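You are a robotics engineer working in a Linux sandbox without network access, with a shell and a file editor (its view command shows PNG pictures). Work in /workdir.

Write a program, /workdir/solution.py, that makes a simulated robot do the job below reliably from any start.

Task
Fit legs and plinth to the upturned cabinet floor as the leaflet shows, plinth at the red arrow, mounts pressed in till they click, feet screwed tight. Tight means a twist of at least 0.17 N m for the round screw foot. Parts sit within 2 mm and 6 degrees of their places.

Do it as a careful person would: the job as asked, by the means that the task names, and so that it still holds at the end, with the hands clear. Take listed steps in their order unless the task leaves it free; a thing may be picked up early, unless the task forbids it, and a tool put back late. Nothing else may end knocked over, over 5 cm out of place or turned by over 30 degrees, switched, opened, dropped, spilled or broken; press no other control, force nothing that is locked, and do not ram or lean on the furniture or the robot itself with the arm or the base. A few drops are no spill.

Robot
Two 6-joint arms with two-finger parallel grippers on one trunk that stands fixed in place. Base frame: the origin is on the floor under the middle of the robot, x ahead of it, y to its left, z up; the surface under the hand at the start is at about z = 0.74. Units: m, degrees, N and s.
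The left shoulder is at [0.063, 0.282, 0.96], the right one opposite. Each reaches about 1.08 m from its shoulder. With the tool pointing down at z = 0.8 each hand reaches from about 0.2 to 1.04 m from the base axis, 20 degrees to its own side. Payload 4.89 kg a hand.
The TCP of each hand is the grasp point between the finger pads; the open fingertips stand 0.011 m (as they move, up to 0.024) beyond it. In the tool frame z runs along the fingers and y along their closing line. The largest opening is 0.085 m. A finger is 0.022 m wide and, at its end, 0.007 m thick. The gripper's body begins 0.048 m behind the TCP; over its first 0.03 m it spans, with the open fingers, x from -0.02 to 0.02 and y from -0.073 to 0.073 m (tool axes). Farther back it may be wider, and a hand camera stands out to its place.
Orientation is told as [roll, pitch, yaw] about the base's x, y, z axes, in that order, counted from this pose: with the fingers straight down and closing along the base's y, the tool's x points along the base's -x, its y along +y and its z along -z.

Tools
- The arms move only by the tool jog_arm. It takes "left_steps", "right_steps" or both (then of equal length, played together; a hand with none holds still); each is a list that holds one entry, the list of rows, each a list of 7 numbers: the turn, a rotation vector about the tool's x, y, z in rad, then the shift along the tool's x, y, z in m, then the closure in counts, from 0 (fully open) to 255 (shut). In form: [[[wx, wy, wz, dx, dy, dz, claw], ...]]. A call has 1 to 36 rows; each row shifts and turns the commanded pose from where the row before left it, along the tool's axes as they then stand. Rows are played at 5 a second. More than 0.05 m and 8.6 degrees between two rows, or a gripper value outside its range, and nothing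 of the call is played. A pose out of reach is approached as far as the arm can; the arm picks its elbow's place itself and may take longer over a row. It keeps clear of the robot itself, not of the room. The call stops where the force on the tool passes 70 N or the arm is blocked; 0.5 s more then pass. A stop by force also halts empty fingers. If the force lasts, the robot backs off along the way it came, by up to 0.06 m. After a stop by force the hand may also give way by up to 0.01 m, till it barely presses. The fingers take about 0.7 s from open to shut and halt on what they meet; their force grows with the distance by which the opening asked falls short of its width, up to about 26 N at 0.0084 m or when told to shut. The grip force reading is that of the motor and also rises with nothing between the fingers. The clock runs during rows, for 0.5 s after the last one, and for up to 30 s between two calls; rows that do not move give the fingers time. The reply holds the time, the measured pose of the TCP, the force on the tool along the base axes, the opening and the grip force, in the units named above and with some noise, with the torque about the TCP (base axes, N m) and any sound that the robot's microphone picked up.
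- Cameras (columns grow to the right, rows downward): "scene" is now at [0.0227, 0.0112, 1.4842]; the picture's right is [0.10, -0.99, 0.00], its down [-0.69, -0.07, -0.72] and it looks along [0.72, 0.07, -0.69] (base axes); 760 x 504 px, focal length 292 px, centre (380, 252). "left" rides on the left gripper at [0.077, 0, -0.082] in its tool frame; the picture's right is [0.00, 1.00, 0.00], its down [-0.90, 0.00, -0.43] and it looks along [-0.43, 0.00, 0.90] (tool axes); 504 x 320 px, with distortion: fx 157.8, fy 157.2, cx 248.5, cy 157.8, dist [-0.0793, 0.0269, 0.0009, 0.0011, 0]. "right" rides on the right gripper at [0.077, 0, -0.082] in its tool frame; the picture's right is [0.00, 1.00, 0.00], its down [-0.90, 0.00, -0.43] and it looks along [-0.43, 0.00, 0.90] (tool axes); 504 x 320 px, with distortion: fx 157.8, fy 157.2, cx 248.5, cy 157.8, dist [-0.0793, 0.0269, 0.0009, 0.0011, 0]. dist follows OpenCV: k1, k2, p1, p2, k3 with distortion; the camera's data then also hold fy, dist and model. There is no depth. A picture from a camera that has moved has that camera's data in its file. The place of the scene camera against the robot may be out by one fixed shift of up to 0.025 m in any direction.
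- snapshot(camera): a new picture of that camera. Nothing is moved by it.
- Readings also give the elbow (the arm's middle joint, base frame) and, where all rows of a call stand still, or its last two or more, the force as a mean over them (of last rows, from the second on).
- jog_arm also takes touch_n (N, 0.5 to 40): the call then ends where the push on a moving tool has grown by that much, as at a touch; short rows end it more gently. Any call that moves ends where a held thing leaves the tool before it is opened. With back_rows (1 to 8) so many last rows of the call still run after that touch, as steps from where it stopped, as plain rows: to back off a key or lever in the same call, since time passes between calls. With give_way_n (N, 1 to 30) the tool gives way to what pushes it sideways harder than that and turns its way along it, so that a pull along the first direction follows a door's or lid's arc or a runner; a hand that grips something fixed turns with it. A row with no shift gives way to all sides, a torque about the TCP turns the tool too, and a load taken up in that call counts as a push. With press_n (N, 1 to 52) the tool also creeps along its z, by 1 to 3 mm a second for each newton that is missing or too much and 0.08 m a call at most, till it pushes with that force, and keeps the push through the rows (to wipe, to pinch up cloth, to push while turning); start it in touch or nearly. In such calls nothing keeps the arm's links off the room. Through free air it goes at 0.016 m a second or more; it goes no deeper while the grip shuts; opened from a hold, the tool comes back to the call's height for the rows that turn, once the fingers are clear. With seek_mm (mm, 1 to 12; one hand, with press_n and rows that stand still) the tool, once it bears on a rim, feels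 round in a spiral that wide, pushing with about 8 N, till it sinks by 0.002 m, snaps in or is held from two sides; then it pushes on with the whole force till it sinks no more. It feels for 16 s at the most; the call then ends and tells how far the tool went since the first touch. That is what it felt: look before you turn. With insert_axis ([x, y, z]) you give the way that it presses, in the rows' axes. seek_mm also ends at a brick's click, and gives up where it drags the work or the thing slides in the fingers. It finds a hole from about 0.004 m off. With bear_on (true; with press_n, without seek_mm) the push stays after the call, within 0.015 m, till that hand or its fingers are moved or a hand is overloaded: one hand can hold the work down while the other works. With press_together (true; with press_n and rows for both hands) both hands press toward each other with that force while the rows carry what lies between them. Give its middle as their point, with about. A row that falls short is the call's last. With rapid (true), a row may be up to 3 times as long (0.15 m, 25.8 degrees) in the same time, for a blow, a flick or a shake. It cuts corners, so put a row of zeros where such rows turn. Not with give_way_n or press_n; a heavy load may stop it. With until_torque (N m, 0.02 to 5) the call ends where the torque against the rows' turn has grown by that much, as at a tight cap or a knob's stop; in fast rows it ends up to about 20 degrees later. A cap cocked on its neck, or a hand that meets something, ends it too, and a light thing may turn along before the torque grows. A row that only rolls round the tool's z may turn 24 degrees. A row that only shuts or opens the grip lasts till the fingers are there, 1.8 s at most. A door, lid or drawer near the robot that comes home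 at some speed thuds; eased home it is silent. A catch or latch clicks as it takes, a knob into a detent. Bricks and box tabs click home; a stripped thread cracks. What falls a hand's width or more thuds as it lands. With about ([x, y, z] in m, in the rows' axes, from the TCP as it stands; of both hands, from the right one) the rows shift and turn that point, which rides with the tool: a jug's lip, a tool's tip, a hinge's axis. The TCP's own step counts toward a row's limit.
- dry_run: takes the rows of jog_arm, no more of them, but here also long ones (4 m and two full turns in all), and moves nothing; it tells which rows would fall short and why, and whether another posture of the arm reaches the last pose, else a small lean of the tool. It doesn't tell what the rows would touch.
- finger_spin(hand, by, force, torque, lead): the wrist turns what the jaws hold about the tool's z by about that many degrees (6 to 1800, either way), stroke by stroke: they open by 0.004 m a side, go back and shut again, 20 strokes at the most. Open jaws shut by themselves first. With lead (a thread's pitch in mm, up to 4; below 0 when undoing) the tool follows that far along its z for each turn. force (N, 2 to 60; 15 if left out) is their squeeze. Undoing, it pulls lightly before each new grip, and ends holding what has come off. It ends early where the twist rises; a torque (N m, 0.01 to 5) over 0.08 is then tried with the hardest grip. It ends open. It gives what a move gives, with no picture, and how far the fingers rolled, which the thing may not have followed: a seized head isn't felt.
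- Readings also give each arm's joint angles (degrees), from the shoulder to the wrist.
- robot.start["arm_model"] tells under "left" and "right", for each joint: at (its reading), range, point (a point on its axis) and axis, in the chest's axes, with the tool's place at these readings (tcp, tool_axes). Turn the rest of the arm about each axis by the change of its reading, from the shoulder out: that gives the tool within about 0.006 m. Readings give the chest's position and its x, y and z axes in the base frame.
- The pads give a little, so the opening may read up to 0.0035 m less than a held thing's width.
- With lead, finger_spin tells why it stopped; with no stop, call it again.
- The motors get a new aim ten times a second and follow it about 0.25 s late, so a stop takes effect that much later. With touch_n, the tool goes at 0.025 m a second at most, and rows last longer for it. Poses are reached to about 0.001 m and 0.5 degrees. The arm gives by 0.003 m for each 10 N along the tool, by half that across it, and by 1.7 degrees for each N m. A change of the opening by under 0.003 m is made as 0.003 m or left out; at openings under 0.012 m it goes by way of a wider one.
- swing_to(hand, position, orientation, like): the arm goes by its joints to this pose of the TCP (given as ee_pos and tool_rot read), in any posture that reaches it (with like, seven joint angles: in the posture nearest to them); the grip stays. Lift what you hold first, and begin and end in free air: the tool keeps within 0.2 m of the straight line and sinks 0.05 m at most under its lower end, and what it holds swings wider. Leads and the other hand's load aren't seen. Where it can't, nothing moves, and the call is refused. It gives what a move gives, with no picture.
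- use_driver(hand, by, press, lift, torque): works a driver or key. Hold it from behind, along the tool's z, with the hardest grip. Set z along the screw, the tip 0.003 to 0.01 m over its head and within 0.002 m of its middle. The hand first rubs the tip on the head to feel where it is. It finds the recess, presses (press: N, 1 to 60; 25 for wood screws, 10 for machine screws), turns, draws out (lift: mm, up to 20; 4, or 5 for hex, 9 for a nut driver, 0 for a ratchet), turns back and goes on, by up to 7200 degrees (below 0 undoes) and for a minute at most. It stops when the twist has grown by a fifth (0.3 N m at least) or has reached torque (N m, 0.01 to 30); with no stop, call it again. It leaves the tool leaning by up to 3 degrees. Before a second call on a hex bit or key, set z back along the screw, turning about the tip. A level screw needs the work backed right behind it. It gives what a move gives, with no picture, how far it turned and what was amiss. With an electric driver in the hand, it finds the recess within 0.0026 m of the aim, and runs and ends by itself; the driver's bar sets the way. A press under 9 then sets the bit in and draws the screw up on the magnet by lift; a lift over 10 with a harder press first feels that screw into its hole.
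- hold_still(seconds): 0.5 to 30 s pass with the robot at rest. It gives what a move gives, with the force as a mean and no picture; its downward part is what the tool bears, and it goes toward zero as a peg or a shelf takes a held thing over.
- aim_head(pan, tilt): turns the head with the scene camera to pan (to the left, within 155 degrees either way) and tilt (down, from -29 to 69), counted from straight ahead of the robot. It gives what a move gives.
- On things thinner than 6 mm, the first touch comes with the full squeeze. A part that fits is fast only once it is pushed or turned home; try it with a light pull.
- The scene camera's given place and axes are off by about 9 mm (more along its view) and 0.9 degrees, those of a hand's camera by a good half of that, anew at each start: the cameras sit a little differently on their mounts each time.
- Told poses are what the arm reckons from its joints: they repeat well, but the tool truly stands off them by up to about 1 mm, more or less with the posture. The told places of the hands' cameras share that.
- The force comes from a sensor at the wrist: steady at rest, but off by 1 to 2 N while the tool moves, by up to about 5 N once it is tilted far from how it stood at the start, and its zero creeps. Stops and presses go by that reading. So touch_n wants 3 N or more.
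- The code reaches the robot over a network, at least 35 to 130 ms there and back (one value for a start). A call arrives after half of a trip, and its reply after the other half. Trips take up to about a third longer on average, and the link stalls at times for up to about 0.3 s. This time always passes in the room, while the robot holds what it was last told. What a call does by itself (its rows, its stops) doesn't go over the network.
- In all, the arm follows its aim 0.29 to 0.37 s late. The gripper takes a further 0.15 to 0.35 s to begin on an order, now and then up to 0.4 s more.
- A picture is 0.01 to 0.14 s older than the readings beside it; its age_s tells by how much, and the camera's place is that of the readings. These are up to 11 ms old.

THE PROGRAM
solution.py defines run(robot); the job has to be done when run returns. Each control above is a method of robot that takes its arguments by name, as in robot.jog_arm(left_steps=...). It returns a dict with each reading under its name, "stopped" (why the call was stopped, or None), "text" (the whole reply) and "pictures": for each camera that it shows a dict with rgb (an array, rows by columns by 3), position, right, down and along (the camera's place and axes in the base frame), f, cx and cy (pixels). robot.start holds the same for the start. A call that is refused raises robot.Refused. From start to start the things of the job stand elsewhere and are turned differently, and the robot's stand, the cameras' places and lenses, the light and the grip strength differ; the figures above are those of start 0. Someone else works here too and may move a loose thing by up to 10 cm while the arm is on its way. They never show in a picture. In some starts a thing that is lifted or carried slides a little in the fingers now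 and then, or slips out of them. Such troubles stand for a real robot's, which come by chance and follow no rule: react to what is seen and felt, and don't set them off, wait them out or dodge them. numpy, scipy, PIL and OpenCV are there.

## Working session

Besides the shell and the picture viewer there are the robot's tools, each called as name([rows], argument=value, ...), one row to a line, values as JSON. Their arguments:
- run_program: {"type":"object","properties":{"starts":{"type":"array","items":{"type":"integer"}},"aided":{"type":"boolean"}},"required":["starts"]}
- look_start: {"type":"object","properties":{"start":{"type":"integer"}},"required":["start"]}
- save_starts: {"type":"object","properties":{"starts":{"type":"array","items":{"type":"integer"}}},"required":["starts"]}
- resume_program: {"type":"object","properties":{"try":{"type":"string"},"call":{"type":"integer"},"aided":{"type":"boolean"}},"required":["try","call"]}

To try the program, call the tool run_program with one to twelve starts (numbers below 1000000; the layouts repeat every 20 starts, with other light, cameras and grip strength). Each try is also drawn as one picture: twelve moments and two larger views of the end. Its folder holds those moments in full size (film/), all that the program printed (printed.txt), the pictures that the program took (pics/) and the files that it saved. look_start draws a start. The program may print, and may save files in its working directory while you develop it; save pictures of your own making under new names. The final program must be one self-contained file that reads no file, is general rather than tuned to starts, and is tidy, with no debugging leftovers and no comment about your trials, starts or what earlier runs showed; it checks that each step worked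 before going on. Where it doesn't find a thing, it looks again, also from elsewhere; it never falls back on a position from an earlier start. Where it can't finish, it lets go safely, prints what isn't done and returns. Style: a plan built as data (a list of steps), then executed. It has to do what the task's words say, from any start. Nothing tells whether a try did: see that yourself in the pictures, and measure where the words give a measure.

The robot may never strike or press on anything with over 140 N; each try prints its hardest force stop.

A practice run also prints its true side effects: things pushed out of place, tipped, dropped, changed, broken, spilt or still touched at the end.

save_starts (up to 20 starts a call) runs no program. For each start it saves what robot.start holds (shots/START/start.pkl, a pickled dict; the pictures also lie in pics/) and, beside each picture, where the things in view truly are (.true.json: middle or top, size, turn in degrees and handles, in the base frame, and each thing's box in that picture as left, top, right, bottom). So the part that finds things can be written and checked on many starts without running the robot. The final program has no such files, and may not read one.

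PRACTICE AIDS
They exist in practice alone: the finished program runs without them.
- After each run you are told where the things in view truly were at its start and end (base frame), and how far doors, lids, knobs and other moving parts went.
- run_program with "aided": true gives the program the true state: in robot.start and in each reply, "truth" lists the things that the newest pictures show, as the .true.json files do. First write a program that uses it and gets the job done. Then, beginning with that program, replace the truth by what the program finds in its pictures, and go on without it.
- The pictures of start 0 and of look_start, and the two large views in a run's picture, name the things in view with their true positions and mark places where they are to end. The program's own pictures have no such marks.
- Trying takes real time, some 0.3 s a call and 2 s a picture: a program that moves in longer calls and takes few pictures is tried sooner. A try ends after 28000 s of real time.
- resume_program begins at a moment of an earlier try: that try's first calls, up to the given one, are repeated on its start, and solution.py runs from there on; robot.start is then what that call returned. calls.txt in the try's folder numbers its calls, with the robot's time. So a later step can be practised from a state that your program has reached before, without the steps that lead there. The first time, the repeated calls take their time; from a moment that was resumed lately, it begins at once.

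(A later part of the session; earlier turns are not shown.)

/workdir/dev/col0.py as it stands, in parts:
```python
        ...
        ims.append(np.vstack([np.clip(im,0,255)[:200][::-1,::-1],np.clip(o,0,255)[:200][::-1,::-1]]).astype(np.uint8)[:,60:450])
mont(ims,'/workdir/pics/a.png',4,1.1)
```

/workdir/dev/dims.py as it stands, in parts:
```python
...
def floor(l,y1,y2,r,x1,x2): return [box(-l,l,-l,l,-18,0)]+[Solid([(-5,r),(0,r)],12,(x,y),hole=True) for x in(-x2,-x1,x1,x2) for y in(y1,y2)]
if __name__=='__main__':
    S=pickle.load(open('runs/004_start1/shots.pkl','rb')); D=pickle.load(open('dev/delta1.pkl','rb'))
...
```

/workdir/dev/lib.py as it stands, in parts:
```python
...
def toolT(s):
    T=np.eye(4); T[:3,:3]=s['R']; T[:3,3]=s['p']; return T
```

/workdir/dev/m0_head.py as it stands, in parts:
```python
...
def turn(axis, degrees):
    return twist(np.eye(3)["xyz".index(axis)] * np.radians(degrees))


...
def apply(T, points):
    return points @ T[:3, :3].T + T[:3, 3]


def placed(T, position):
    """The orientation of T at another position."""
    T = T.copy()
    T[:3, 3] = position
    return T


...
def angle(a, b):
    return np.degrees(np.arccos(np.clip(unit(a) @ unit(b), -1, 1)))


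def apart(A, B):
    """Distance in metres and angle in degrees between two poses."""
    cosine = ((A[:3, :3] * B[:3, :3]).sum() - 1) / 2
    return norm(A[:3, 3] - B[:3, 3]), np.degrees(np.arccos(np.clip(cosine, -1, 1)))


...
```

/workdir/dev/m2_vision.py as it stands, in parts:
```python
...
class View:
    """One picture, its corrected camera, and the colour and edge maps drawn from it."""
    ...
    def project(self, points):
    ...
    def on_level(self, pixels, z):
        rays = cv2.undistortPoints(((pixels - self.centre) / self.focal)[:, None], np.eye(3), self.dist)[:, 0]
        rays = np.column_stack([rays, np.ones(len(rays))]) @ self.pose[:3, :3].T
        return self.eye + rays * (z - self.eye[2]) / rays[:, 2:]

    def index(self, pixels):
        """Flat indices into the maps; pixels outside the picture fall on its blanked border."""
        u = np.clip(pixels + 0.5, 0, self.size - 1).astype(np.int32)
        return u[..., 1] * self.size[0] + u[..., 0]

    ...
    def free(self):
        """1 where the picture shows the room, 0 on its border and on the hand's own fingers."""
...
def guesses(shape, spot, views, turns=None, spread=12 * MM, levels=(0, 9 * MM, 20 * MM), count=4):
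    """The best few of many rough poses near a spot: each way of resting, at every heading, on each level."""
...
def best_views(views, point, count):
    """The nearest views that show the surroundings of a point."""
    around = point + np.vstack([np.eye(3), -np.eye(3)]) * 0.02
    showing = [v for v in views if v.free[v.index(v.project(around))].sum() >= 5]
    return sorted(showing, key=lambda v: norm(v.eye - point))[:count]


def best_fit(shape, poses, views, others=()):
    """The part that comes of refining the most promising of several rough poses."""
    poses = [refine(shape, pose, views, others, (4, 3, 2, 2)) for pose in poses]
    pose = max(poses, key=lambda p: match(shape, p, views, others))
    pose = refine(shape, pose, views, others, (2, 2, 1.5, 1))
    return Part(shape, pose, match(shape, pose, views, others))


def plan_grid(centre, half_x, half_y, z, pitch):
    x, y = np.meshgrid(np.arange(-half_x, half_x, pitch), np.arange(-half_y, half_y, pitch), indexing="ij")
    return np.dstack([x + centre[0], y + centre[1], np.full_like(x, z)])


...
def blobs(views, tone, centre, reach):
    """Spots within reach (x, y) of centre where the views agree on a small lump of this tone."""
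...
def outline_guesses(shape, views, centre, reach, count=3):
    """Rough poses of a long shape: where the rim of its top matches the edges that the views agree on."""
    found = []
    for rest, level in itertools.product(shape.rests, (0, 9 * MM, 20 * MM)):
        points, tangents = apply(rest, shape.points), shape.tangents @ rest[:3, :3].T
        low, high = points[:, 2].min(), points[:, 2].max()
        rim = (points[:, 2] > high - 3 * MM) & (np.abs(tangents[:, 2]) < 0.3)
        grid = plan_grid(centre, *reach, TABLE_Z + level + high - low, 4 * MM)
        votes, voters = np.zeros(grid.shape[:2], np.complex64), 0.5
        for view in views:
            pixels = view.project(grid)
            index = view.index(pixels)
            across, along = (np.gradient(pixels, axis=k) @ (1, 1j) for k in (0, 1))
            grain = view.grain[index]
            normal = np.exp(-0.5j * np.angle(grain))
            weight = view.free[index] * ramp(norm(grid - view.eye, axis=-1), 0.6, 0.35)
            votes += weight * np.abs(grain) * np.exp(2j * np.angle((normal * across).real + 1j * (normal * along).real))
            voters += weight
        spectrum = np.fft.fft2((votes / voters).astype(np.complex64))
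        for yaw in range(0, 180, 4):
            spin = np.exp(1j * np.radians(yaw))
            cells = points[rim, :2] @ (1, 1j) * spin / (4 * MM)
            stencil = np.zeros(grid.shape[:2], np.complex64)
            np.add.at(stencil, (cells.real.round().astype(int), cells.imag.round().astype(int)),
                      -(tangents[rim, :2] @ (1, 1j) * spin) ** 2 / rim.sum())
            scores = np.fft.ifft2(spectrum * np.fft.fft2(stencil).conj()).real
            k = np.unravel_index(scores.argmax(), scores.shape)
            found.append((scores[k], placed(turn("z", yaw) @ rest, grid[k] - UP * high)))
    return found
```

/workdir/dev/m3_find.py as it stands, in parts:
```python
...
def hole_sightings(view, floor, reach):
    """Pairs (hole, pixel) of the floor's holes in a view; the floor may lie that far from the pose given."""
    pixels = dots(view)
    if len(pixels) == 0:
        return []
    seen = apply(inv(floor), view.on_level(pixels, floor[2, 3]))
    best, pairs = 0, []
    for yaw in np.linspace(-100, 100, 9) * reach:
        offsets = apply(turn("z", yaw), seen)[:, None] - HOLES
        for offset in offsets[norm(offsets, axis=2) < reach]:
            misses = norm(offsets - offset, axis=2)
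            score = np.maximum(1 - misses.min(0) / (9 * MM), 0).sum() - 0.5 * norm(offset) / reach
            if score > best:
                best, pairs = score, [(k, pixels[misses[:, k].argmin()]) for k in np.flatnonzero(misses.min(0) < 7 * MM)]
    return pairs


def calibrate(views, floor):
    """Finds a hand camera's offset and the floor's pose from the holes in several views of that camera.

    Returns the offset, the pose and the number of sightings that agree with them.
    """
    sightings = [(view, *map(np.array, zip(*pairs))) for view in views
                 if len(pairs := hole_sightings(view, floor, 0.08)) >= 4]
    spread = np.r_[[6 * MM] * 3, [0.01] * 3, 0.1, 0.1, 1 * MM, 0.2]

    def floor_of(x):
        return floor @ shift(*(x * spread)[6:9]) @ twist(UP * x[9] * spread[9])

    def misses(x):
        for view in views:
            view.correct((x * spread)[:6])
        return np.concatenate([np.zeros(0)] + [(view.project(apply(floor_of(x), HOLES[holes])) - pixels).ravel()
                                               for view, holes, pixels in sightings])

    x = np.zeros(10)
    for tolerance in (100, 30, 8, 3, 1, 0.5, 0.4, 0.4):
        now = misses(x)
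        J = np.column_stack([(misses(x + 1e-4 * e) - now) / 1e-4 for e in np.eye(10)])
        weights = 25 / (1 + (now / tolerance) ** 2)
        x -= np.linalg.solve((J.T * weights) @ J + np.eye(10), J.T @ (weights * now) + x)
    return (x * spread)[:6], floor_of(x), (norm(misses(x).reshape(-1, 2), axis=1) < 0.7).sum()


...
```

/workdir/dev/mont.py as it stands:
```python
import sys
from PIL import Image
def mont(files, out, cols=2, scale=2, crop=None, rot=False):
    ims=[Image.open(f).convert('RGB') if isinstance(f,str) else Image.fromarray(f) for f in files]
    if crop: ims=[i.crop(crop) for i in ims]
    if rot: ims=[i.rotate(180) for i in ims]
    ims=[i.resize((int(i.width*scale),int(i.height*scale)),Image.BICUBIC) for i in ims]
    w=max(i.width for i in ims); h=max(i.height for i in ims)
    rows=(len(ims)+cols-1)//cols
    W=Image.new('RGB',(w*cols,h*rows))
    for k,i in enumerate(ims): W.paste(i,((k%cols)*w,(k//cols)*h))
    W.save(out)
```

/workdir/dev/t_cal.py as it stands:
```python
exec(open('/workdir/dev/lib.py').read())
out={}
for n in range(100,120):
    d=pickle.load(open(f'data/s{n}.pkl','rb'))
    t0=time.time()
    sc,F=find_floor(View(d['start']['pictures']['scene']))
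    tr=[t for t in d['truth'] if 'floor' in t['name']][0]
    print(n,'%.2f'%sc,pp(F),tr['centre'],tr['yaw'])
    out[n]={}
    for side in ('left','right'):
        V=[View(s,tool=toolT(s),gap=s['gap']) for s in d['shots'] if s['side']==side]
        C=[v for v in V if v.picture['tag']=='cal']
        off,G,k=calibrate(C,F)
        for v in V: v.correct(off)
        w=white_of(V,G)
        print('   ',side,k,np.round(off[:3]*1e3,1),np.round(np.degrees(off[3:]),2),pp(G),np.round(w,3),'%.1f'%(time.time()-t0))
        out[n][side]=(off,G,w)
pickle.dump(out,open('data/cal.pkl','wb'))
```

```bash
cd /workdir && python - <<'EOF'
s=open('dev/m3_find.py').read()
s=s.replace('''    seen = apply(inv(floor), view.on_level(pixels, floor[2, 3]))
    best, pairs = 0, []
    for yaw in np.linspace(-100, 100, 9) * reach:
        offsets = apply(turn("z", yaw), seen)[:, None] - HOLES
''','''    best, pairs = 0, []
    for yaw, rise in itertools.product(np.linspace(-90, 90, 9) * reach, np.linspace(-0.25, 0.25, 9) * reach):
        offsets = (apply(turn("z", yaw) @ inv(floor), view.on_level(pixels, floor[2, 3] + rise))[:, None] - HOLES)[..., :2]
''')
s=s.replace("spread = np.r_[[6 * MM] * 3, [0.01] * 3, 0.1, 0.1, 1 * MM, 0.2]","spread = np.r_[5 * MM, 5 * MM, 9 * MM, [0.01] * 3, 0.1, 0.1, 1 * MM, 0.2]")
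open('dev/m3_find.py','w').write(s)
EOF
python dev/t_cal.py | grep -v '^1' | cut -c1-120
```

```text
    left 36 [ 4.7  0.2 -2.3] [-0.45  0.29  0.19] [817.3  81.7 759.8] [ 0.   0.  -5.3] [1.007 1.01  0.983] 1.2
    right 35 [ 2.8 -0.9 -4. ] [-0.53  0.18 -0.03] [815.9  80.7 759.9] [ 0.   0.  -5.4] [0.993 1.011 0.996] 1.4
    left 34 [-3.   2.9 -6.2] [0.21 0.24 0.51] [707.6  75.  760.3] [  0.    0.  -91.8] [1.031 1.009 0.959] 1.1
    right 36 [-0.   0.1 -0.3] [ 0.52 -0.19 -0.34] [707.5  76.6 760.9] [  0.    0.  -91.5] [0.998 1.01  0.992] 1.3
    left 35 [ 2.9 -0.5 -0.1] [ 0.5   0.24 -0.52] [745.8 -13.6 760. ] [  0.    0.  176.6] [1.022 1.003 0.975] 1.1
    right 34 [ 2.  -4.2  3.1] [-0.77 -0.24  0.18] [747.2 -12.7 760.4] [  0.    0.  176.5] [1.039 1.004 0.957] 1.3
    left 35 [ 3.8  4.1 -5. ] [-0.06  0.07 -0.26] [874.6 -31.9 759.6] [  0.   0. -89.] [1.02  1.007 0.973] 1.1
    right 36 [-3.5  3.3 -9.9] [-0.01  0.27  0.25] [874.9 -29.6 759.5] [  0.    0.  -89.4] [1.071 1.001 0.928] 1.4
    left 35 [-1.3 -2.4 -9.2] [-0.08 -0.27  0.54] [746.9 -27.6 758.4] [  0.    0.  -94.6] [1.032 1.    0.967] 1.1
    right 32 [-1.1  2.4  7.3] [-0.26  0.25  0.34] [747.8 -25.2 759.9] [  0.    0.  -94.4] [1.017 1.    0.98 ] 1.3
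    left 34 [3.8 5.8 2.8] [-0.37 -0.36  0.06] [734.6  26.9 759.9] [  0.   0. -89.] [1.171 0.975 0.855] 1.1
    right 32 [-2.   0.3 11.3] [ 0.11 -0.04  0.17] [733.5  27.9 760.2] [  0.   0. -89.] [1.012 1.005 0.984] 1.3
    left 29 [-2.9  1.8  7.7] [-0.17 -0.26 -0.18] [733.2 132.3 758. ] [  0.    0.  -90.2] [1.011 1.001 0.988] 1.1
    right 34 [ 2.1 -3.1 -2.7] [-0.01  0.08 -0.03] [735.  129.9 761.3] [  0.    0.  -90.2] [1.004 1.004 0.991] 1.3
    left 37 [ 0.8  7.8 -8.4] [ 0.18 -0.21 -0.14] [736.9 -20.9 759.8] [  0.   0. -90.] [1.025 1.014 0.961] 1.2
    right 36 [-3.3  8.6 -1.7] [-0.19 -0.31  0.08] [734.7 -20.9 760.8] [  0.    0.  -90.1] [1.037 1.007 0.956] 1.4
    left 37 [ 5.1  0.6 -9.4] [ 0.06 -0.15  0.47] [787.3 -34.9 760.2] [  0.    0.  -90.6] [1.003 1.012 0.985] 1.2
    right 33 [-0.7 -1.4  4.8] [-0.44  0.04 -0.16] [788.  -35.6 759.4] [  0.    0.  -90.5] [1.013 0.999 0.989] 1.4
    left 34 [ 1.1 -1.2 -1.8] [-0.28  0.09  0.4 ] [783.9 -27.9 759.8] [  0.    0.  -89.9] [0.994 1.01  0.995] 1.1
    right 30 [ 0.4 -1.3  8.6] [-0.24 -0.33  0.52] [785.9 -28.5 760.5] [  0.    0.  -90.4] [1.018 0.998 0.984] 1.3
    left 37 [  0.5   0.6 -12.4] [-0.06 -0.11  0.19] [833.9  30.3 759.6] [  0.    0.  -89.9] [1.068 1.    0.933] 1.1
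    right 34 [-4.6  0.9  1. ] [-0.37  0.01 -0.23] [834.8  30.4 760. ] [  0.    0.  -89.5] [1.02  1.003 0.976] 1.3
    left 32 [ 6.1 -3.6  6.2] [ 0.3  -0.22 -0.41] [738.7 -63.6 759.1] [  0.    0.  179.2] [1.034 1.016 0.949] 1.1
    right 30 [-0.8 -3.1 11.3] [-0.02  0.27 -0.  ] [740.6 -63.3 760.9] [  0.    0.  179.3] [1.003 1.009 0.987] 1.3
    left 21 [-0.7  0.   1.3] [-0.77 -0.44 -0.36] [880.5 -31.7 760.7] [  0.    0.  -89.8] [0.89  1.019 1.091] 1.1
    right 28 [ 3.4 -3.1 -1.3] [-0.25 -0.4  -0.21] [881.5 -32.8 760.7] [  0.    0.  -90.1] [1.004 0.999 0.997] 1.2
    left 33 [-0.2 -0.4  1.9] [ 0.27  0.35 -0.33] [691.   24.9 759.8] [  0.    0.  -92.1] [1.053 0.997 0.951] 1.1
    right 33 [-4.1 -2.3 -3.4] [-0.63  0.   -0.2 ] [689.9  26.1 760.7] [  0.    0.  -91.8] [1.032 0.997 0.971] 1.3
    left 36 [ 5.2 -4.  -7.7] [-0.45 -0.25 -0.16] [666.4 126.3 759.9] [  0.   0. -94.] [1.015 1.    0.985] 1.1
    right 36 [-3.7 -4.   0.5] [-0.38  1.04 -0.32] [669.  125.7 761.1] [  0.    0.  -93.7] [1.05  0.998 0.951] 1.3
    left 37 [ 2.4 -1.2 -8.9] [-0.63  0.18 -0.35] [685.9 130.9 760.3] [  0.    0.  -89.3] [0.994 1.012 0.994] 1.1
    right 33 [-4.1  0.3  5.6] [-0.59  0.6  -0.22] [685.2 129.1 760.4] [  0.    0.  -89.5] [1.056 1.002 0.943] 1.3
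    left 35 [-3.1 -0.2 -2.3] [ 0.07 -0.07  0.25] [785.  -21.8 759.9] [  0.   0. -90.] [1.017 1.003 0.98 ] 1.2
    right 34 [-0.7  1.6  1.3] [ 0.12 -0.26 -0.32] [785.  -19.7 760.6] [  0.    0.  -90.1] [0.969 1.016 1.016] 1.4
    left 31 [ 3.8 -3.7  8. ] [-0.02 -0.51  0.35] [769.7  19.5 761.8] [  0.    0.  -86.8] [1.049 1.003 0.948] 1.1
    right 32 [-2.2  2.  -2.7] [-0.39 -0.07 -0.51] [768.   19.9 761.6] [  0.    0.  -86.4] [1.034 1.005 0.961] 1.3
    left 33 [1.2 5.5 3.3] [-0.22 -0.11  0.59] [669.2 -71.2 759.2] [  0.    0.  -92.9] [1.015 1.01  0.975] 1.1
    right 33 [1.2 1.3 2.3] [ 0.06 -0.34  0.24] [670.6 -71.  760.5] [  0.    0.  -92.8] [1.008 1.009 0.983] 1.3
    left 36 [ 1.7 -4.4 -9.6] [-0.16 -0.08  0.04] [879.4  26.6 760.3] [  0.    0.  -91.8] [1.015 1.009 0.976] 1.1
    right 36 [-0.2 -2.9  3.2] [0.31 0.23 0.33] [880.7  24.6 760.3] [  0.   0. -92.] [1.035 1.007 0.957] 1.3
```

```bash
cd /workdir && python - <<'EOF'
s=open('dev/m2_vision.py').read()
s=s.replace('''            found.append((scores[k], placed(turn("z", yaw) @ rest, grid[k] - UP * high)))
    return found''','''            found.append((scores[k], placed(turn("z", yaw) @ rest, grid[k] - UP * high)))
    poses = []
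    for _, pose in sorted(found, key=lambda f: -f[0]):
        if len(poses) < count and all(apart(pose, p)[0] > 0.02 or apart(pose, p)[1] > 15 for p in poses):
            poses.append(pose)
    return poses


''')
s=s.replace('''        for yaw in range(0, 180, 4):
            spin''','''        for yaw in range(0, 360 if shape.symmetry == 1 or abs(rest[2, 2]) < 0.5 else 180, 4):
            spin''')
open('dev/m2_vision.py','w').write(s)
EOF
cat >> dev/lib.py <<'EOF'

NAMES={'green plinth':PLINTH,'grey leg mount':MOUNT,'orange plinth catch':CATCH,'round screw foot':FOOT,'silver plinth vent':VENT,'square black leg':LEG}
def load(n,tags=('survey',)):
    d=pickle.load(open(f'/workdir/data/s{n}.pkl','rb')); cal=pickle.load(open('/workdir/data/cal.pkl','rb'))[n]
    V={side:[View(s,cal[side][0],cal[side][2],toolT(s),s['gap']) for s in d['shots'] if s['side']==side and s['tag'] in tags] for side in cal}
    return V,cal,[t for t in d['truth'] if t['name'] in NAMES]
EOF
cat > dev/t_blob.py <<'EOF'
exec(open('/workdir/dev/lib.py').read())
for n in range(100,120):
    V,cal,T=load(n,('survey','cal'))
    F=cal['left'][1]
    t0=time.time(); msg=''
    for side,s in (('left',1),('right',-1)):
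        c=F[:3,3]+(0.02,s*0.36,0)
        for tone,names in ((DARK,('leg','foot')),(GREY,('mount',)),(ORANGE,('catch',))):
            B=blobs(V[side],tone,c,(0.33,0.27))
            ranks=[]
            for t in T:
                if NAMES[t['name']].name in names and (t['centre'][1]-F[1,3])*s>0:
                    dd=[norm(b[:2]-t['centre'][:2]) for b in B]
                    k=int(np.argmin(dd)) if dd else -1
                    ranks.append('%d:%d'%(k,dd[k]*1e3) if dd else 'X')
            msg+=' |%d '%len(B)+' '.join(ranks)
    print(n,msg,'%.1f'%(time.time()-t0))
EOF
python dev/t_blob.py
```

```text
100  |14 0:3 1:2 3:4 2:12 |39 3:13 2:6 |3 1:12 |12 1:3 2:6 3:4 |27 2:6 1:16 |3 1:16 0.6
101  |17 1:5 0:10 7:12 2:13 |34 1:8 2:12 |1 0:7 |22 0:4 1:1 3:13 |32 0:11 1:5 |1 0:22 0.5
102  |18 0:4 2:2 3:9 1:2 |35 3:2 2:11 |3 1:16 |13 1:0 0:1 5:6 |29 3:6 4:15 |1 0:12 0.6
103  |13 1:3 0:20 5:15 2:9 |33 4:6 2:4 |2 0:15 |9 3:6 1:2 2:4 |24 1:9 3:3 |3 0:18 0.5
104  |18 0:2 1:15 3:4 2:2 |34 2:11 3:8 |1 0:4 |12 1:2 2:1 4:3 |27 1:7 2:9 |3 1:19 0.6
105  |17 0:5 1:19 6:15 2:11 |28 3:3 2:13 |1 0:13 |15 0:1 1:0 5:1 |32 1:5 2:13 |2 0:16 0.5
106  |16 0:2 1:3 2:3 5:2 |26 2:7 3:10 |1 0:16 |18 1:4 2:4 3:4 |31 2:5 3:10 |1 0:14 0.5
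107  |16 1:2 0:3 5:12 4:9 |21 2:12 1:13 |1 0:5 |14 2:3 1:4 4:6 |35 2:6 1:11 |3 0:16 0.5
108  |16 0:2 1:16 7:14 2:6 |27 3:10 4:13 |1 0:17 |17 0:0 1:1 3:8 |26 2:9 3:11 |3 0:14 0.5
109  |14 0:3 2:19 1:9 3:0 |25 4:9 3:5 |2 0:16 |15 2:2 1:4 4:8 |28 2:7 1:7 |1 0:15 0.6
110  |17 1:3 2:1 0:6 5:13 |35 1:11 0:8 |1 0:12 |24 0:3 2:3 3:17 |33 2:13 1:11 |3 1:18 0.6
111  |17 0:1 8:23 7:14 2:7 |36 4:10 1:13 |2 1:11 |27 0:2 1:3 5:9 |36 2:15 4:15 |3 0:17 0.6
112  |12 0:2 1:11 2:7 7:6 |27 3:12 2:12 |1 0:9 |9 0:3 2:5 5:5 |28 1:8 2:12 |1 0:19 0.5
113  |18 1:2 3:16 0:2 2:4 |34 0:14 1:9 |1 0:14 |12 2:4 1:3 3:1 |27 3:8 2:9 |2 0:19 0.5
114  |16 0:4 1:2 3:8 2:5 |28 2:8 3:5 |3 0:19 |22 0:3 1:2 3:11 |28 3:15 2:5 |3 0:16 0.5
115  |22 0:4 1:2 2:5 3:5 |26 2:12 1:10 |2 0:9 |20 0:4 1:1 2:1 |28 1:3 0:9 |3 0:16 0.6
116  |13 0:7 1:0 7:14 4:2 |30 2:8 5:9 |1 0:15 |12 1:5 2:3 3:4 |26 2:8 1:5 |3 2:19 0.6
117  |16 0:3 1:23 2:8 4:5 |24 2:13 4:11 |2 1:13 |16 1:3 0:5 5:3 |26 3:9 2:10 |3 0:17 0.6
118  |19 0:0 1:0 4:2 2:10 |30 2:8 1:7 |1 0:17 |22 2:1 1:1 3:7 |35 1:11 2:15 |3 0:13 0.6
119  |11 0:2 2:2 1:9 7:10 |27 2:14 1:7 |3 0:15 |13 1:3 2:4 3:5 |34 3:7 2:2 |3 0:15 0.6
```

```bash
cd /workdir && cat > dev/t_det.py <<'EOF'
exec(open('/workdir/dev/lib.py').read())
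def candidates(views, c, reach, shapes):
    found=[]
    for tone,count in ((DARK,11),(GREY,7),(ORANGE,3)):
        for spot in blobs(views,tone,c,reach)[:count]:
            near=best_views(views,spot,4)
            if len(near)<2: continue
            for shape in shapes:
                if shape.tone==tone and shape not in (VENT,PLINTH):
                    found.append(best_fit(shape,guesses(shape,spot,near,spread=18*MM,count=3),near))
    for shape in shapes:
        if shape in (VENT,PLINTH):
            for pose in outline_guesses(shape,views,c,reach,4):
                near=best_views(views,pose[:3,3],5)
                found.append(best_fit(shape,[pose],near))
    return found
res={}
for n in map(int,sys.argv[1:]):
    V,cal,T=load(n,('survey','cal'))
    F=cal['left'][1]
    for side,s in (('left',1),('right',-1)):
        t0=time.time()
        c=F[:3,3]+(0.02,s*0.36,0)
        C=candidates(V[side],c,(0.33,0.27),[MOUNT,LEG,CATCH,FOOT,VENT if s>0 else PLINTH])
        C.sort(key=lambda p:-p.score)
        print(n,side,'%.1f s'%(time.time()-t0))
        TT=[t for t in T if (t['centre'][1]-F[1,3])*s>0]; hit=set()
        for p in C:
            dd=[norm(p.middle-t['centre']) if NAMES[t['name']] is p.shape else 9 for t in TT]; k=int(np.argmin(dd))
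            ok=dd[k]<0.012
            if ok: hit.add(k)
            if ok or p.score>0.3: print('   %-7s %.2f'%(p.shape.name,p.score),np.round(p.middle*1e3),'tilt %3.0f'%angle(p.pose[:3,2],UP),('OK %.1f tilt %d'%(dd[k]*1e3,TT[k]['tilt'])) if ok else '-----')
        for k,t in enumerate(TT):
            if k not in hit: print('   MISSED',t['name'],t['centre'],t['yaw'],t['tilt'])
        res[n,side]=[(p.shape.name,p.pose,p.score) for p in C]
EOF
python dev/t_det.py 100 101 102
```

```text
100 left 5.9 s
   mount   0.65 [728. 399. 768.] tilt   1 OK 1.6 tilt 0
   mount   0.58 [672. 522. 758.] tilt   0 OK 1.8 tilt 0
   foot    0.57 [830. 367. 767.] tilt   4 OK 1.3 tilt 3
   leg     0.52 [882. 519. 789.] tilt   0 OK 1.4 tilt 0
   leg     0.51 [827. 294. 790.] tilt   0 OK 1.7 tilt 0
   foot    0.47 [805. 452. 766.] tilt   4 OK 2.3 tilt 2
   catch   0.42 [726. 301. 757.] tilt   0 OK 1.7 tilt 0
   catch   0.39 [727. 301. 757.] tilt 179 OK 1.9 tilt 0
   catch   0.39 [727. 301. 757.] tilt 179 OK 1.9 tilt 0
   vent    0.34 [924. 350. 775.] tilt   1 OK 1.4 tilt 0
   vent    0.30 [925. 350. 774.] tilt 180 OK 1.8 tilt 0
100 right 6.3 s
   plinth  0.69 [ 931. -242.  798.] tilt   0 OK 0.6 tilt 0
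   mount   0.62 [ 769. -388.  763.] tilt  16 OK 0.7 tilt 15
   foot    0.58 [ 854. -359.  766.] tilt   4 -----
   mount   0.52 [ 660. -250.  761.] tilt  97 OK 2.0 tilt 96
   foot    0.51 [ 863. -268.  767.] tilt   5 OK 1.1 tilt 2
   plinth  0.47 [ 922. -242.  798.] tilt   0 OK 8.9 tilt 0
   leg     0.44 [ 830. -121.  790.] tilt   1 OK 0.6 tilt 0
   catch   0.42 [ 729. -150.  757.] tilt   0 OK 0.6 tilt 0
   catch   0.42 [ 730. -149.  757.] tilt   1 OK 0.7 tilt 0
   leg     0.41 [ 886. -143.  789.] tilt   0 OK 0.8 tilt 0
101 left 4.3 s
   mount   0.58 [515. 374. 763.] tilt  13 OK 1.3 tilt 13
   mount   0.54 [607. 536. 762.] tilt  27 OK 1.3 tilt 27
   leg     0.42 [908. 397. 757.] tilt  91 OK 2.3 tilt 90
   catch   0.39 [512. 292. 753.] tilt   8 OK 1.0 tilt 10
   foot    0.35 [705. 539. 757.] tilt   2 OK 2.6 tilt 0
   foot    0.35 [674. 455. 766.] tilt   4 OK 3.4 tilt 3
   vent    0.30 [774. 348. 772.] tilt   3 OK 2.8 tilt 0
   leg     0.28 [725. 297. 783.] tilt   5 OK 6.5 tilt 0
   vent    0.27 [774. 348. 772.] tilt 178 OK 3.4 tilt 0
   vent    0.13 [781. 349. 771.] tilt   3 OK 9.0 tilt 0
   vent    0.11 [780. 359. 772.] tilt 177 OK 11.3 tilt 0
101 right 5.6 s
   plinth  0.55 [ 835. -252.  789.] tilt   0 OK 9.6 tilt 0
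   plinth  0.51 [ 826. -252.  789.] tilt   0 OK 0.9 tilt 0
   mount   0.50 [ 581. -219.  769.] tilt   1 OK 1.3 tilt 0
   leg     0.42 [ 717. -126.  790.] tilt   0 OK 0.9 tilt 0
   catch   0.40 [ 570. -145.  758.] tilt   1 OK 1.3 tilt 0
   mount   0.39 [ 503. -331.  764.] tilt  94 OK 1.0 tilt 96
   foot    0.38 [ 688. -392.  757.] tilt   3 -----
   foot    0.37 [ 669. -262.  768.] tilt   2 OK 0.5 tilt 0
   leg     0.35 [ 669. -184.  794.] tilt   1 OK 3.6 tilt 0
102 left 5.5 s
   foot    0.62 [859. 263. 767.] tilt   1 OK 1.7 tilt 0
   mount   0.58 [714. 304. 767.] tilt   1 OK 1.1 tilt 1
   foot    0.53 [744. 444. 757.] tilt   4 OK 2.0 tilt 0
   leg     0.49 [774. 193. 791.] tilt   1 OK 1.6 tilt 0
   mount   0.48 [609. 374. 762.] tilt  97 OK 1.7 tilt 96
   leg     0.46 [871. 358. 789.] tilt   3 OK 1.2 tilt 2
   catch   0.37 [639. 217. 757.] tilt 179 OK 1.1 tilt 0
   mount   0.35 [879. 488. 753.] tilt 172 -----
   vent    0.33 [919. 474. 751.] tilt  88 OK 1.8 tilt 90
   vent    0.33 [919. 474. 752.] tilt  91 OK 2.2 tilt 90
   mount   0.31 [950. 463. 759.] tilt 172 -----
102 right 5.6 s
   mount   0.62 [ 665. -348.  768.] tilt   1 OK 0.8 tilt 0
   mount   0.60 [ 659. -442.  768.] tilt   1 OK 0.5 tilt 0
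   foot    0.57 [ 756. -456.  768.] tilt   3 -----
   catch   0.55 [ 668. -248.  757.] tilt 179 OK 0.6 tilt 0
   leg     0.54 [ 770. -224.  791.] tilt   0 OK 0.8 tilt 0
   foot    0.53 [ 761. -371.  768.] tilt   4 OK 0.7 tilt 0
   leg     0.48 [ 766. -292.  791.] tilt   1 OK 1.0 tilt 0
   MISSED green plinth [0.936, -0.362, 0.796] -36.0 3
```

```bash
cd /workdir && cat > dev/t_ortho.py <<'EOF'
exec(open('/workdir/dev/lib.py').read())
def ortho(views,c,hx,hy,z,pitch=1*MM):
    g=plan_grid(c,hx,hy,z,pitch); acc=np.zeros(g.shape); w=np.zeros(g.shape[:2])
    for v in views:
        px=v.project(g); f=v.free[v.index(px)]
        d=v.eye-g; ww=f*(d[...,2]/norm(d,axis=-1)**2)**10
        im=cv2.remap(v.picture['rgb'],px.astype(np.float32),None,cv2.INTER_CUBIC)/v.white
        acc+=im*ww[...,None]; w+=ww
    return np.clip(acc/(w[...,None]+1e-9),0,255).astype(np.uint8)[::-1,::-1]
if __name__=='__main__':
    ims=[]
    for n in map(int,sys.argv[1:]):
        V,cal,T=load(n,('survey','cal')); F=cal['left'][1]
        ims.append(ortho(V['left']+V['right'],F[:3,3]+(0.03,0,0),.3,.64,.755,1.3*MM))
    mont(ims,'pics/a.png',2,1)
EOF
python dev/t_ortho.py 100 102 103 104 109 112 116 119
```

```text
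(no output)
```

View /workdir/pics/a.png

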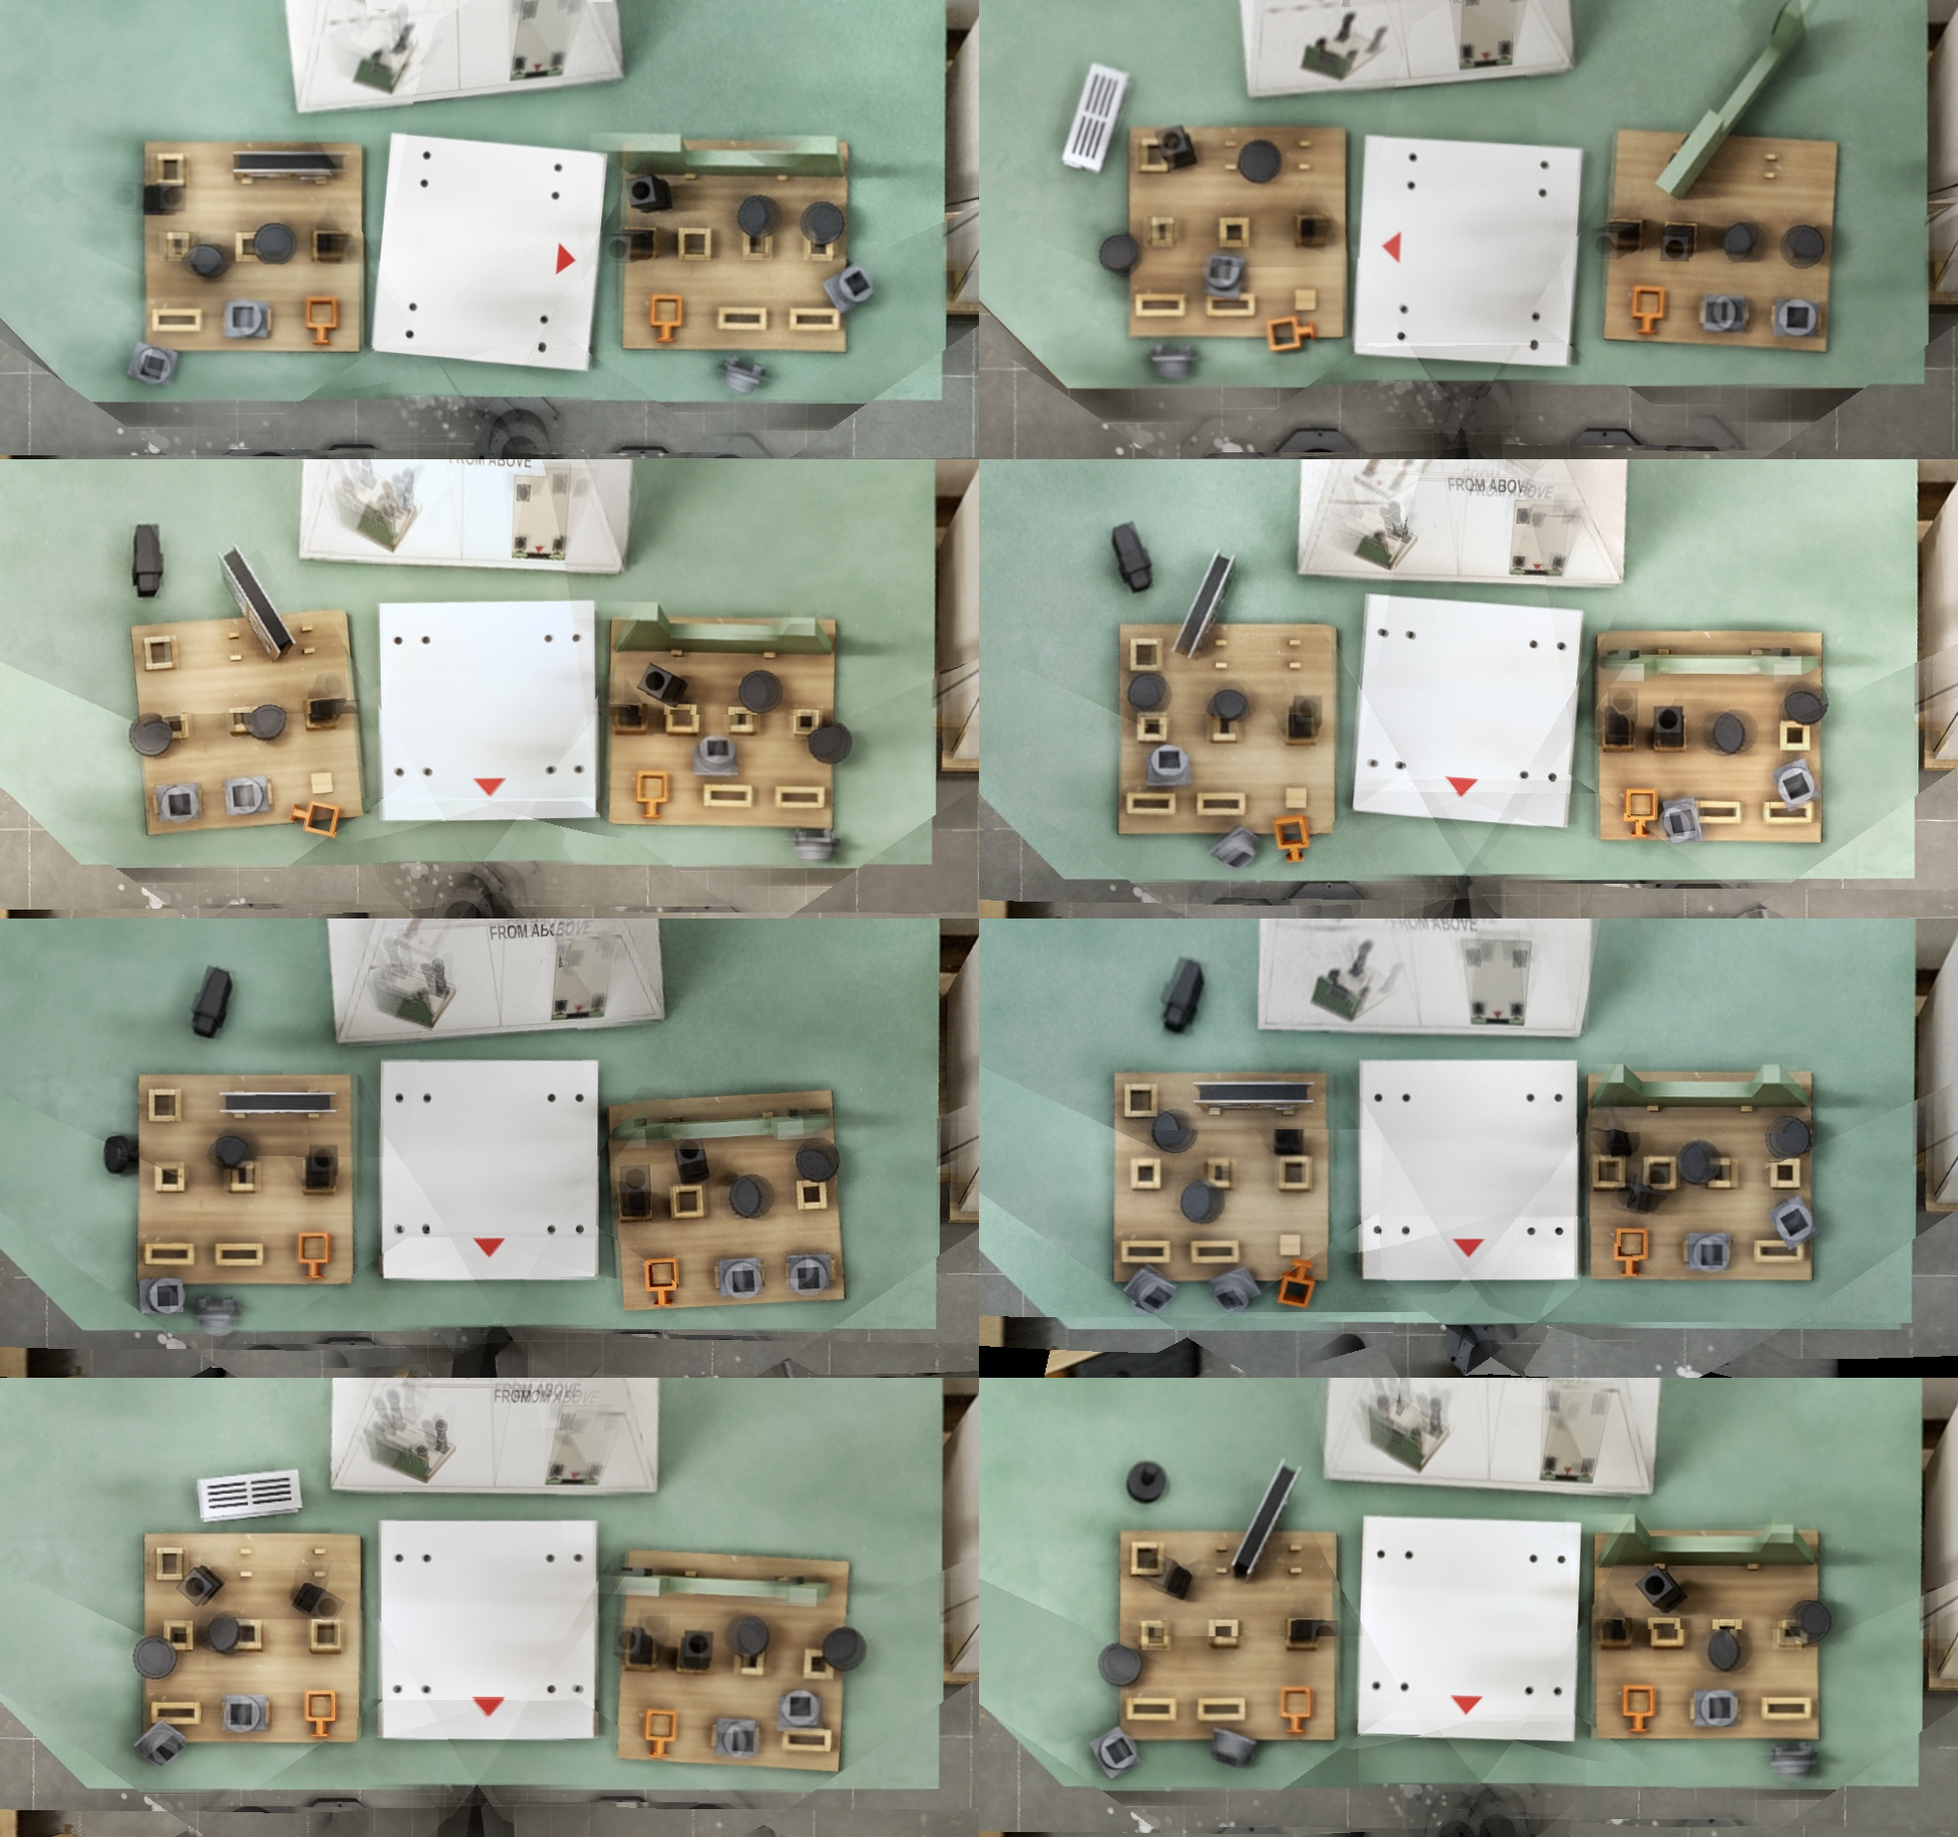

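```bash
cd /workdir && cat > dev/t1.py <<'EOF'
exec(open('/workdir/dev/t_ortho.py').read().split("if __name__")[0])
V,cal,T=load(112,('survey','cal')); F=cal['left'][1]
ims=[]
for side,c in (('left',(0.868,0.29)),('right',(0.871,-0.335))):
    im=ortho(V[side],c,.16,.16,.76,.4*MM).copy()
    for k in range(-15,16):
        for ax in (0,1):
            p=int(round(400-k*25))
            if ax: cv2.line(im,(p,0),(p,10 if k%5 else 25),(255,0,0),1)
            else: cv2.line(im,(0,p),(10 if k%5 else 25,p),(255,0,0),1)
    ims.append(im)
mont(ims,'pics/a.png',2,1.2)
EOF
python dev/t1.py; sed -n 1,200p dev/dims.py | head -80
```

```text
import sys; sys.path.insert(0,'/workdir/dev')
import pickle, numpy as np, cv2
from scipy.spatial.transform import Rotation as Rot
from mont import mont
def rz(a): return Rot.from_euler('z',a,degrees=True).as_matrix()
class Solid:
    def __init__(s, rings, n=4, at=(0,0), tone=0, hole=False):
        rings=np.array([(r[0],r[1],r[-1]) for r in rings],float)*1e-3
        a=(np.arange(n)+.5)*2*np.pi/n
        k=np.sqrt(2) if n==4 else 2/(1+np.cos(np.pi/n))
        V=np.stack([np.outer(rings[:,1],k*np.cos(a))+at[0]*1e-3,np.outer(rings[:,2],k*np.sin(a))+at[1]*1e-3,np.outer(rings[:,0],np.ones(n))],-1)
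        W=np.roll(V,-1,1)
        side=np.cross(W[:-1]-V[:-1],V[1:]-V[:-1]); side/=np.linalg.norm(side,axis=-1,keepdims=True)
        up=np.tile([0,0,1.],(1,n,1)); faces=np.concatenate([-up,side,up])
        s.N=np.vstack([side.reshape(-1,3),[[0,0,-1],[0,0,1]]]); s.D=np.r_[(side*V[:-1]).sum(-1).ravel(),-rings[0,0],rings[-1,0]]
        e=[np.stack([V,W,faces[:-1],faces[1:]],2).reshape(-1,4,3),np.stack([V[:-1],V[1:],np.roll(side,1,1),side],2).reshape(-1,4,3)]
        s.E=np.concatenate(e); s.V=V.reshape(-1,3); s.tone=tone; s.hole=hole
        if hole: s.E=np.stack([V[-1],W[-1],up[0],up[0]],1)
def box(x0,x1,y0,y1,z0,z1,**k): return Solid([(z0,(x1-x0)/2,(y1-y0)/2),(z1,(x1-x0)/2,(y1-y0)/2)],4,((x0+x1)/2,(y0+y1)/2),**k)
class Model:
    def __init__(s,solids,like=None,step=.002):
        s.body=[b for b in solids if not b.hole]
        E=np.concatenate([b.E for b in solids]); hole=np.concatenate([[b.hole]*len(b.E) for b in solids]); tone=np.concatenate([[b.tone]*len(b.E) for b in solids])
        if like is None:
            L=np.linalg.norm(E[:,1]-E[:,0],axis=1); cnt=np.maximum(1,np.round(L/step)).astype(int)
            i=np.repeat(np.arange(len(E)),cnt); t=np.concatenate([(np.arange(c)+.5)/c for c in cnt])
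            P=E[i,0]+(E[i,1]-E[i,0])*t[:,None]; keep=np.ones(len(P),bool)
            n1,n2=E[i,2],E[i,3]; m=n1+n2; dd=n1-n2; dd/=np.linalg.norm(dd,axis=1,keepdims=True)+1e-9
            for b in s.body:
                for Q in (P+3e-4*dd,P-3e-4*dd):
                    keep&=~(((Q@b.N.T<b.D).all(1))&(tone[i]==b.tone)&~hole[i])
            s.i,s.t=i[keep],t[keep]
        else: s.i,s.t=like.i,like.t
        e=E[s.i]; s.P=e[:,0]+(e[:,1]-e[:,0])*s.t[:,None]; s.T=e[:,1]-e[:,0]; s.T/=np.linalg.norm(s.T,axis=1,keepdims=True)
        s.n1,s.n2=e[:,2],e[:,3]; s.crease=((s.n1*s.n2).sum(1)<.5)|hole[s.i]
    def visible(s,c):
        d=c-s.P; f1=(d*s.n1).sum(1)>0; f2=(d*s.n2).sum(1)>0
        k=np.nonzero((f1^f2)|(f1&f2&s.crease))[0]
        d=d[k]; m=s.n1[k]+s.n2[k]; P=s.P[k]+m*1e-4+d/np.linalg.norm(d,axis=1,keepdims=True)*3e-4; ok=np.ones(len(k),bool)
        for b in s.body:
            a=d@b.N.T; g=b.D-P@b.N.T; t=g/np.where(np.abs(a)<1e-12,1e-12,a)
            ok&=~(np.maximum(np.where(a<0,t,-9).max(1),0)<np.where(a>=0,t,9).min(1))
        return k[ok]
class View:
    def __init__(v,s,d):
        R=np.c_[s['right'],s['down'],s['along']]; v.p=s['position']+R@d[:3]; v.R=R@Rot.from_rotvec(d[3:]).as_matrix(); v.s=s
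        im=s['rgb'].astype(np.float32); L=im.mean(2)
        v.F=np.dstack([L,1.2*(im[...,0]-im[...,1]),1.2*(im[...,2]-im[...,1])])
    def proj(v,P):
        c=(P-v.p)@v.R; x=c[:,0]/c[:,2]; y=c[:,1]/c[:,2]; s=v.s; k1,k2,p1,p2,k3=s['dist']; r=x*x+y*y; g=1+r*(k1+r*(k2+r*k3))
        return np.c_[s['f']*(x*g+2*p1*x*y+p2*(r+2*x*x))+s['cx'],s['fy']*(y*g+p1*(r+2*y*y)+2*p2*x*y)+s['cy']]
def measure(m,R,p,v,rng):
    k=m.visible(R.T@(v.p-p)); P=m.P[k]@R.T+p; u=v.proj(P); t=v.proj(P+m.T[k]@R.T*1e-4)-u; t/=np.linalg.norm(t,axis=1,keepdims=True); n=np.c_[-t[:,1],t[:,0]]
    o=np.arange(-rng-1.5,rng+1.6,.5); pr=0
    for a in(-1,0,1):
        X=(u[:,None]+n[:,None]*o[None,:,None]+a*t[:,None]).astype(np.float32)
        pr=pr+cv2.remap(v.F,X[...,0],X[...,1],cv2.INTER_CUBIC)/3
    g=np.linalg.norm(pr[:,4:]-pr[:,:-4],axis=2); o=o[2:-2]
    pk=(g[:,1:-1]>=g[:,:-2])&(g[:,1:-1]>g[:,2:])
    sc=pk*(g/(g+12))[:,1:-1]*np.exp(-.5*(o[1:-1]/(rng*.7))**2); j=sc.argmax(1)+1; r=np.arange(len(k))
    a,b,c=g[r,j-1],g[r,j],g[r,j+1]; off=o[j]+.25*(a-c)/np.minimum(a-2*b+c,-1e-6)
    w=(sc.max(1)>0)*(b/(b+15))**2*(u[:,1]<190)*(u[:,1]>3)*(u[:,0]>3)*(u[:,0]<500)
    return k,u+n*np.clip(off,-rng,rng)[:,None],n,w
def fit(make,par,free,groups,its=((6,0),(5,0),(4,0),(3,0),(3,0),(2,0),(2,1),(2,1),(1.5,1),(1.5,1),(1.5,1),(1,1),(1,1))):
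    par=dict(par); m0=Model(make(**par))
    for rng,dim in its:
        fr=free if dim else []
        m=Model(make(**par),m0); ms=[Model(make(**{**par,f:par[f]+.01}),m0) for f in fr]
        J=[];r=[];W=[]
        for gi,g in enumerate(groups):
            for v in g['V']:
                k,u,n,w=measure(m,g['R'],g['p'],v,rng); f=lambda m,R,p:((v.proj(m.P[k]@R.T+p)-u)*n).sum(1)
                e=f(m,g['R'],g['p']); j=np.zeros((len(k),len(fr)+6*len(groups)))
                for a,mm in enumerate(ms): j[:,a]=(f(mm,g['R'],g['p'])-e)/.01
                for a in range(3):
                    j[:,len(fr)+6*gi+a]=(f(m,g['R'],g['p']+np.eye(3)[a]*1e-5)-e)/.01
                    j[:,len(fr)+6*gi+3+a]=(f(m,Rot.from_rotvec(np.eye(3)[a]*1e-4).as_matrix()@g['R'],g['p'])-e)/.01
                J.append(j);r.append(e);W.append(w)
        J=np.vstack(J);r=np.concatenate(r);W=np.concatenate(W); x=np.zeros(J.shape[1])
        for _ in range(5):
```

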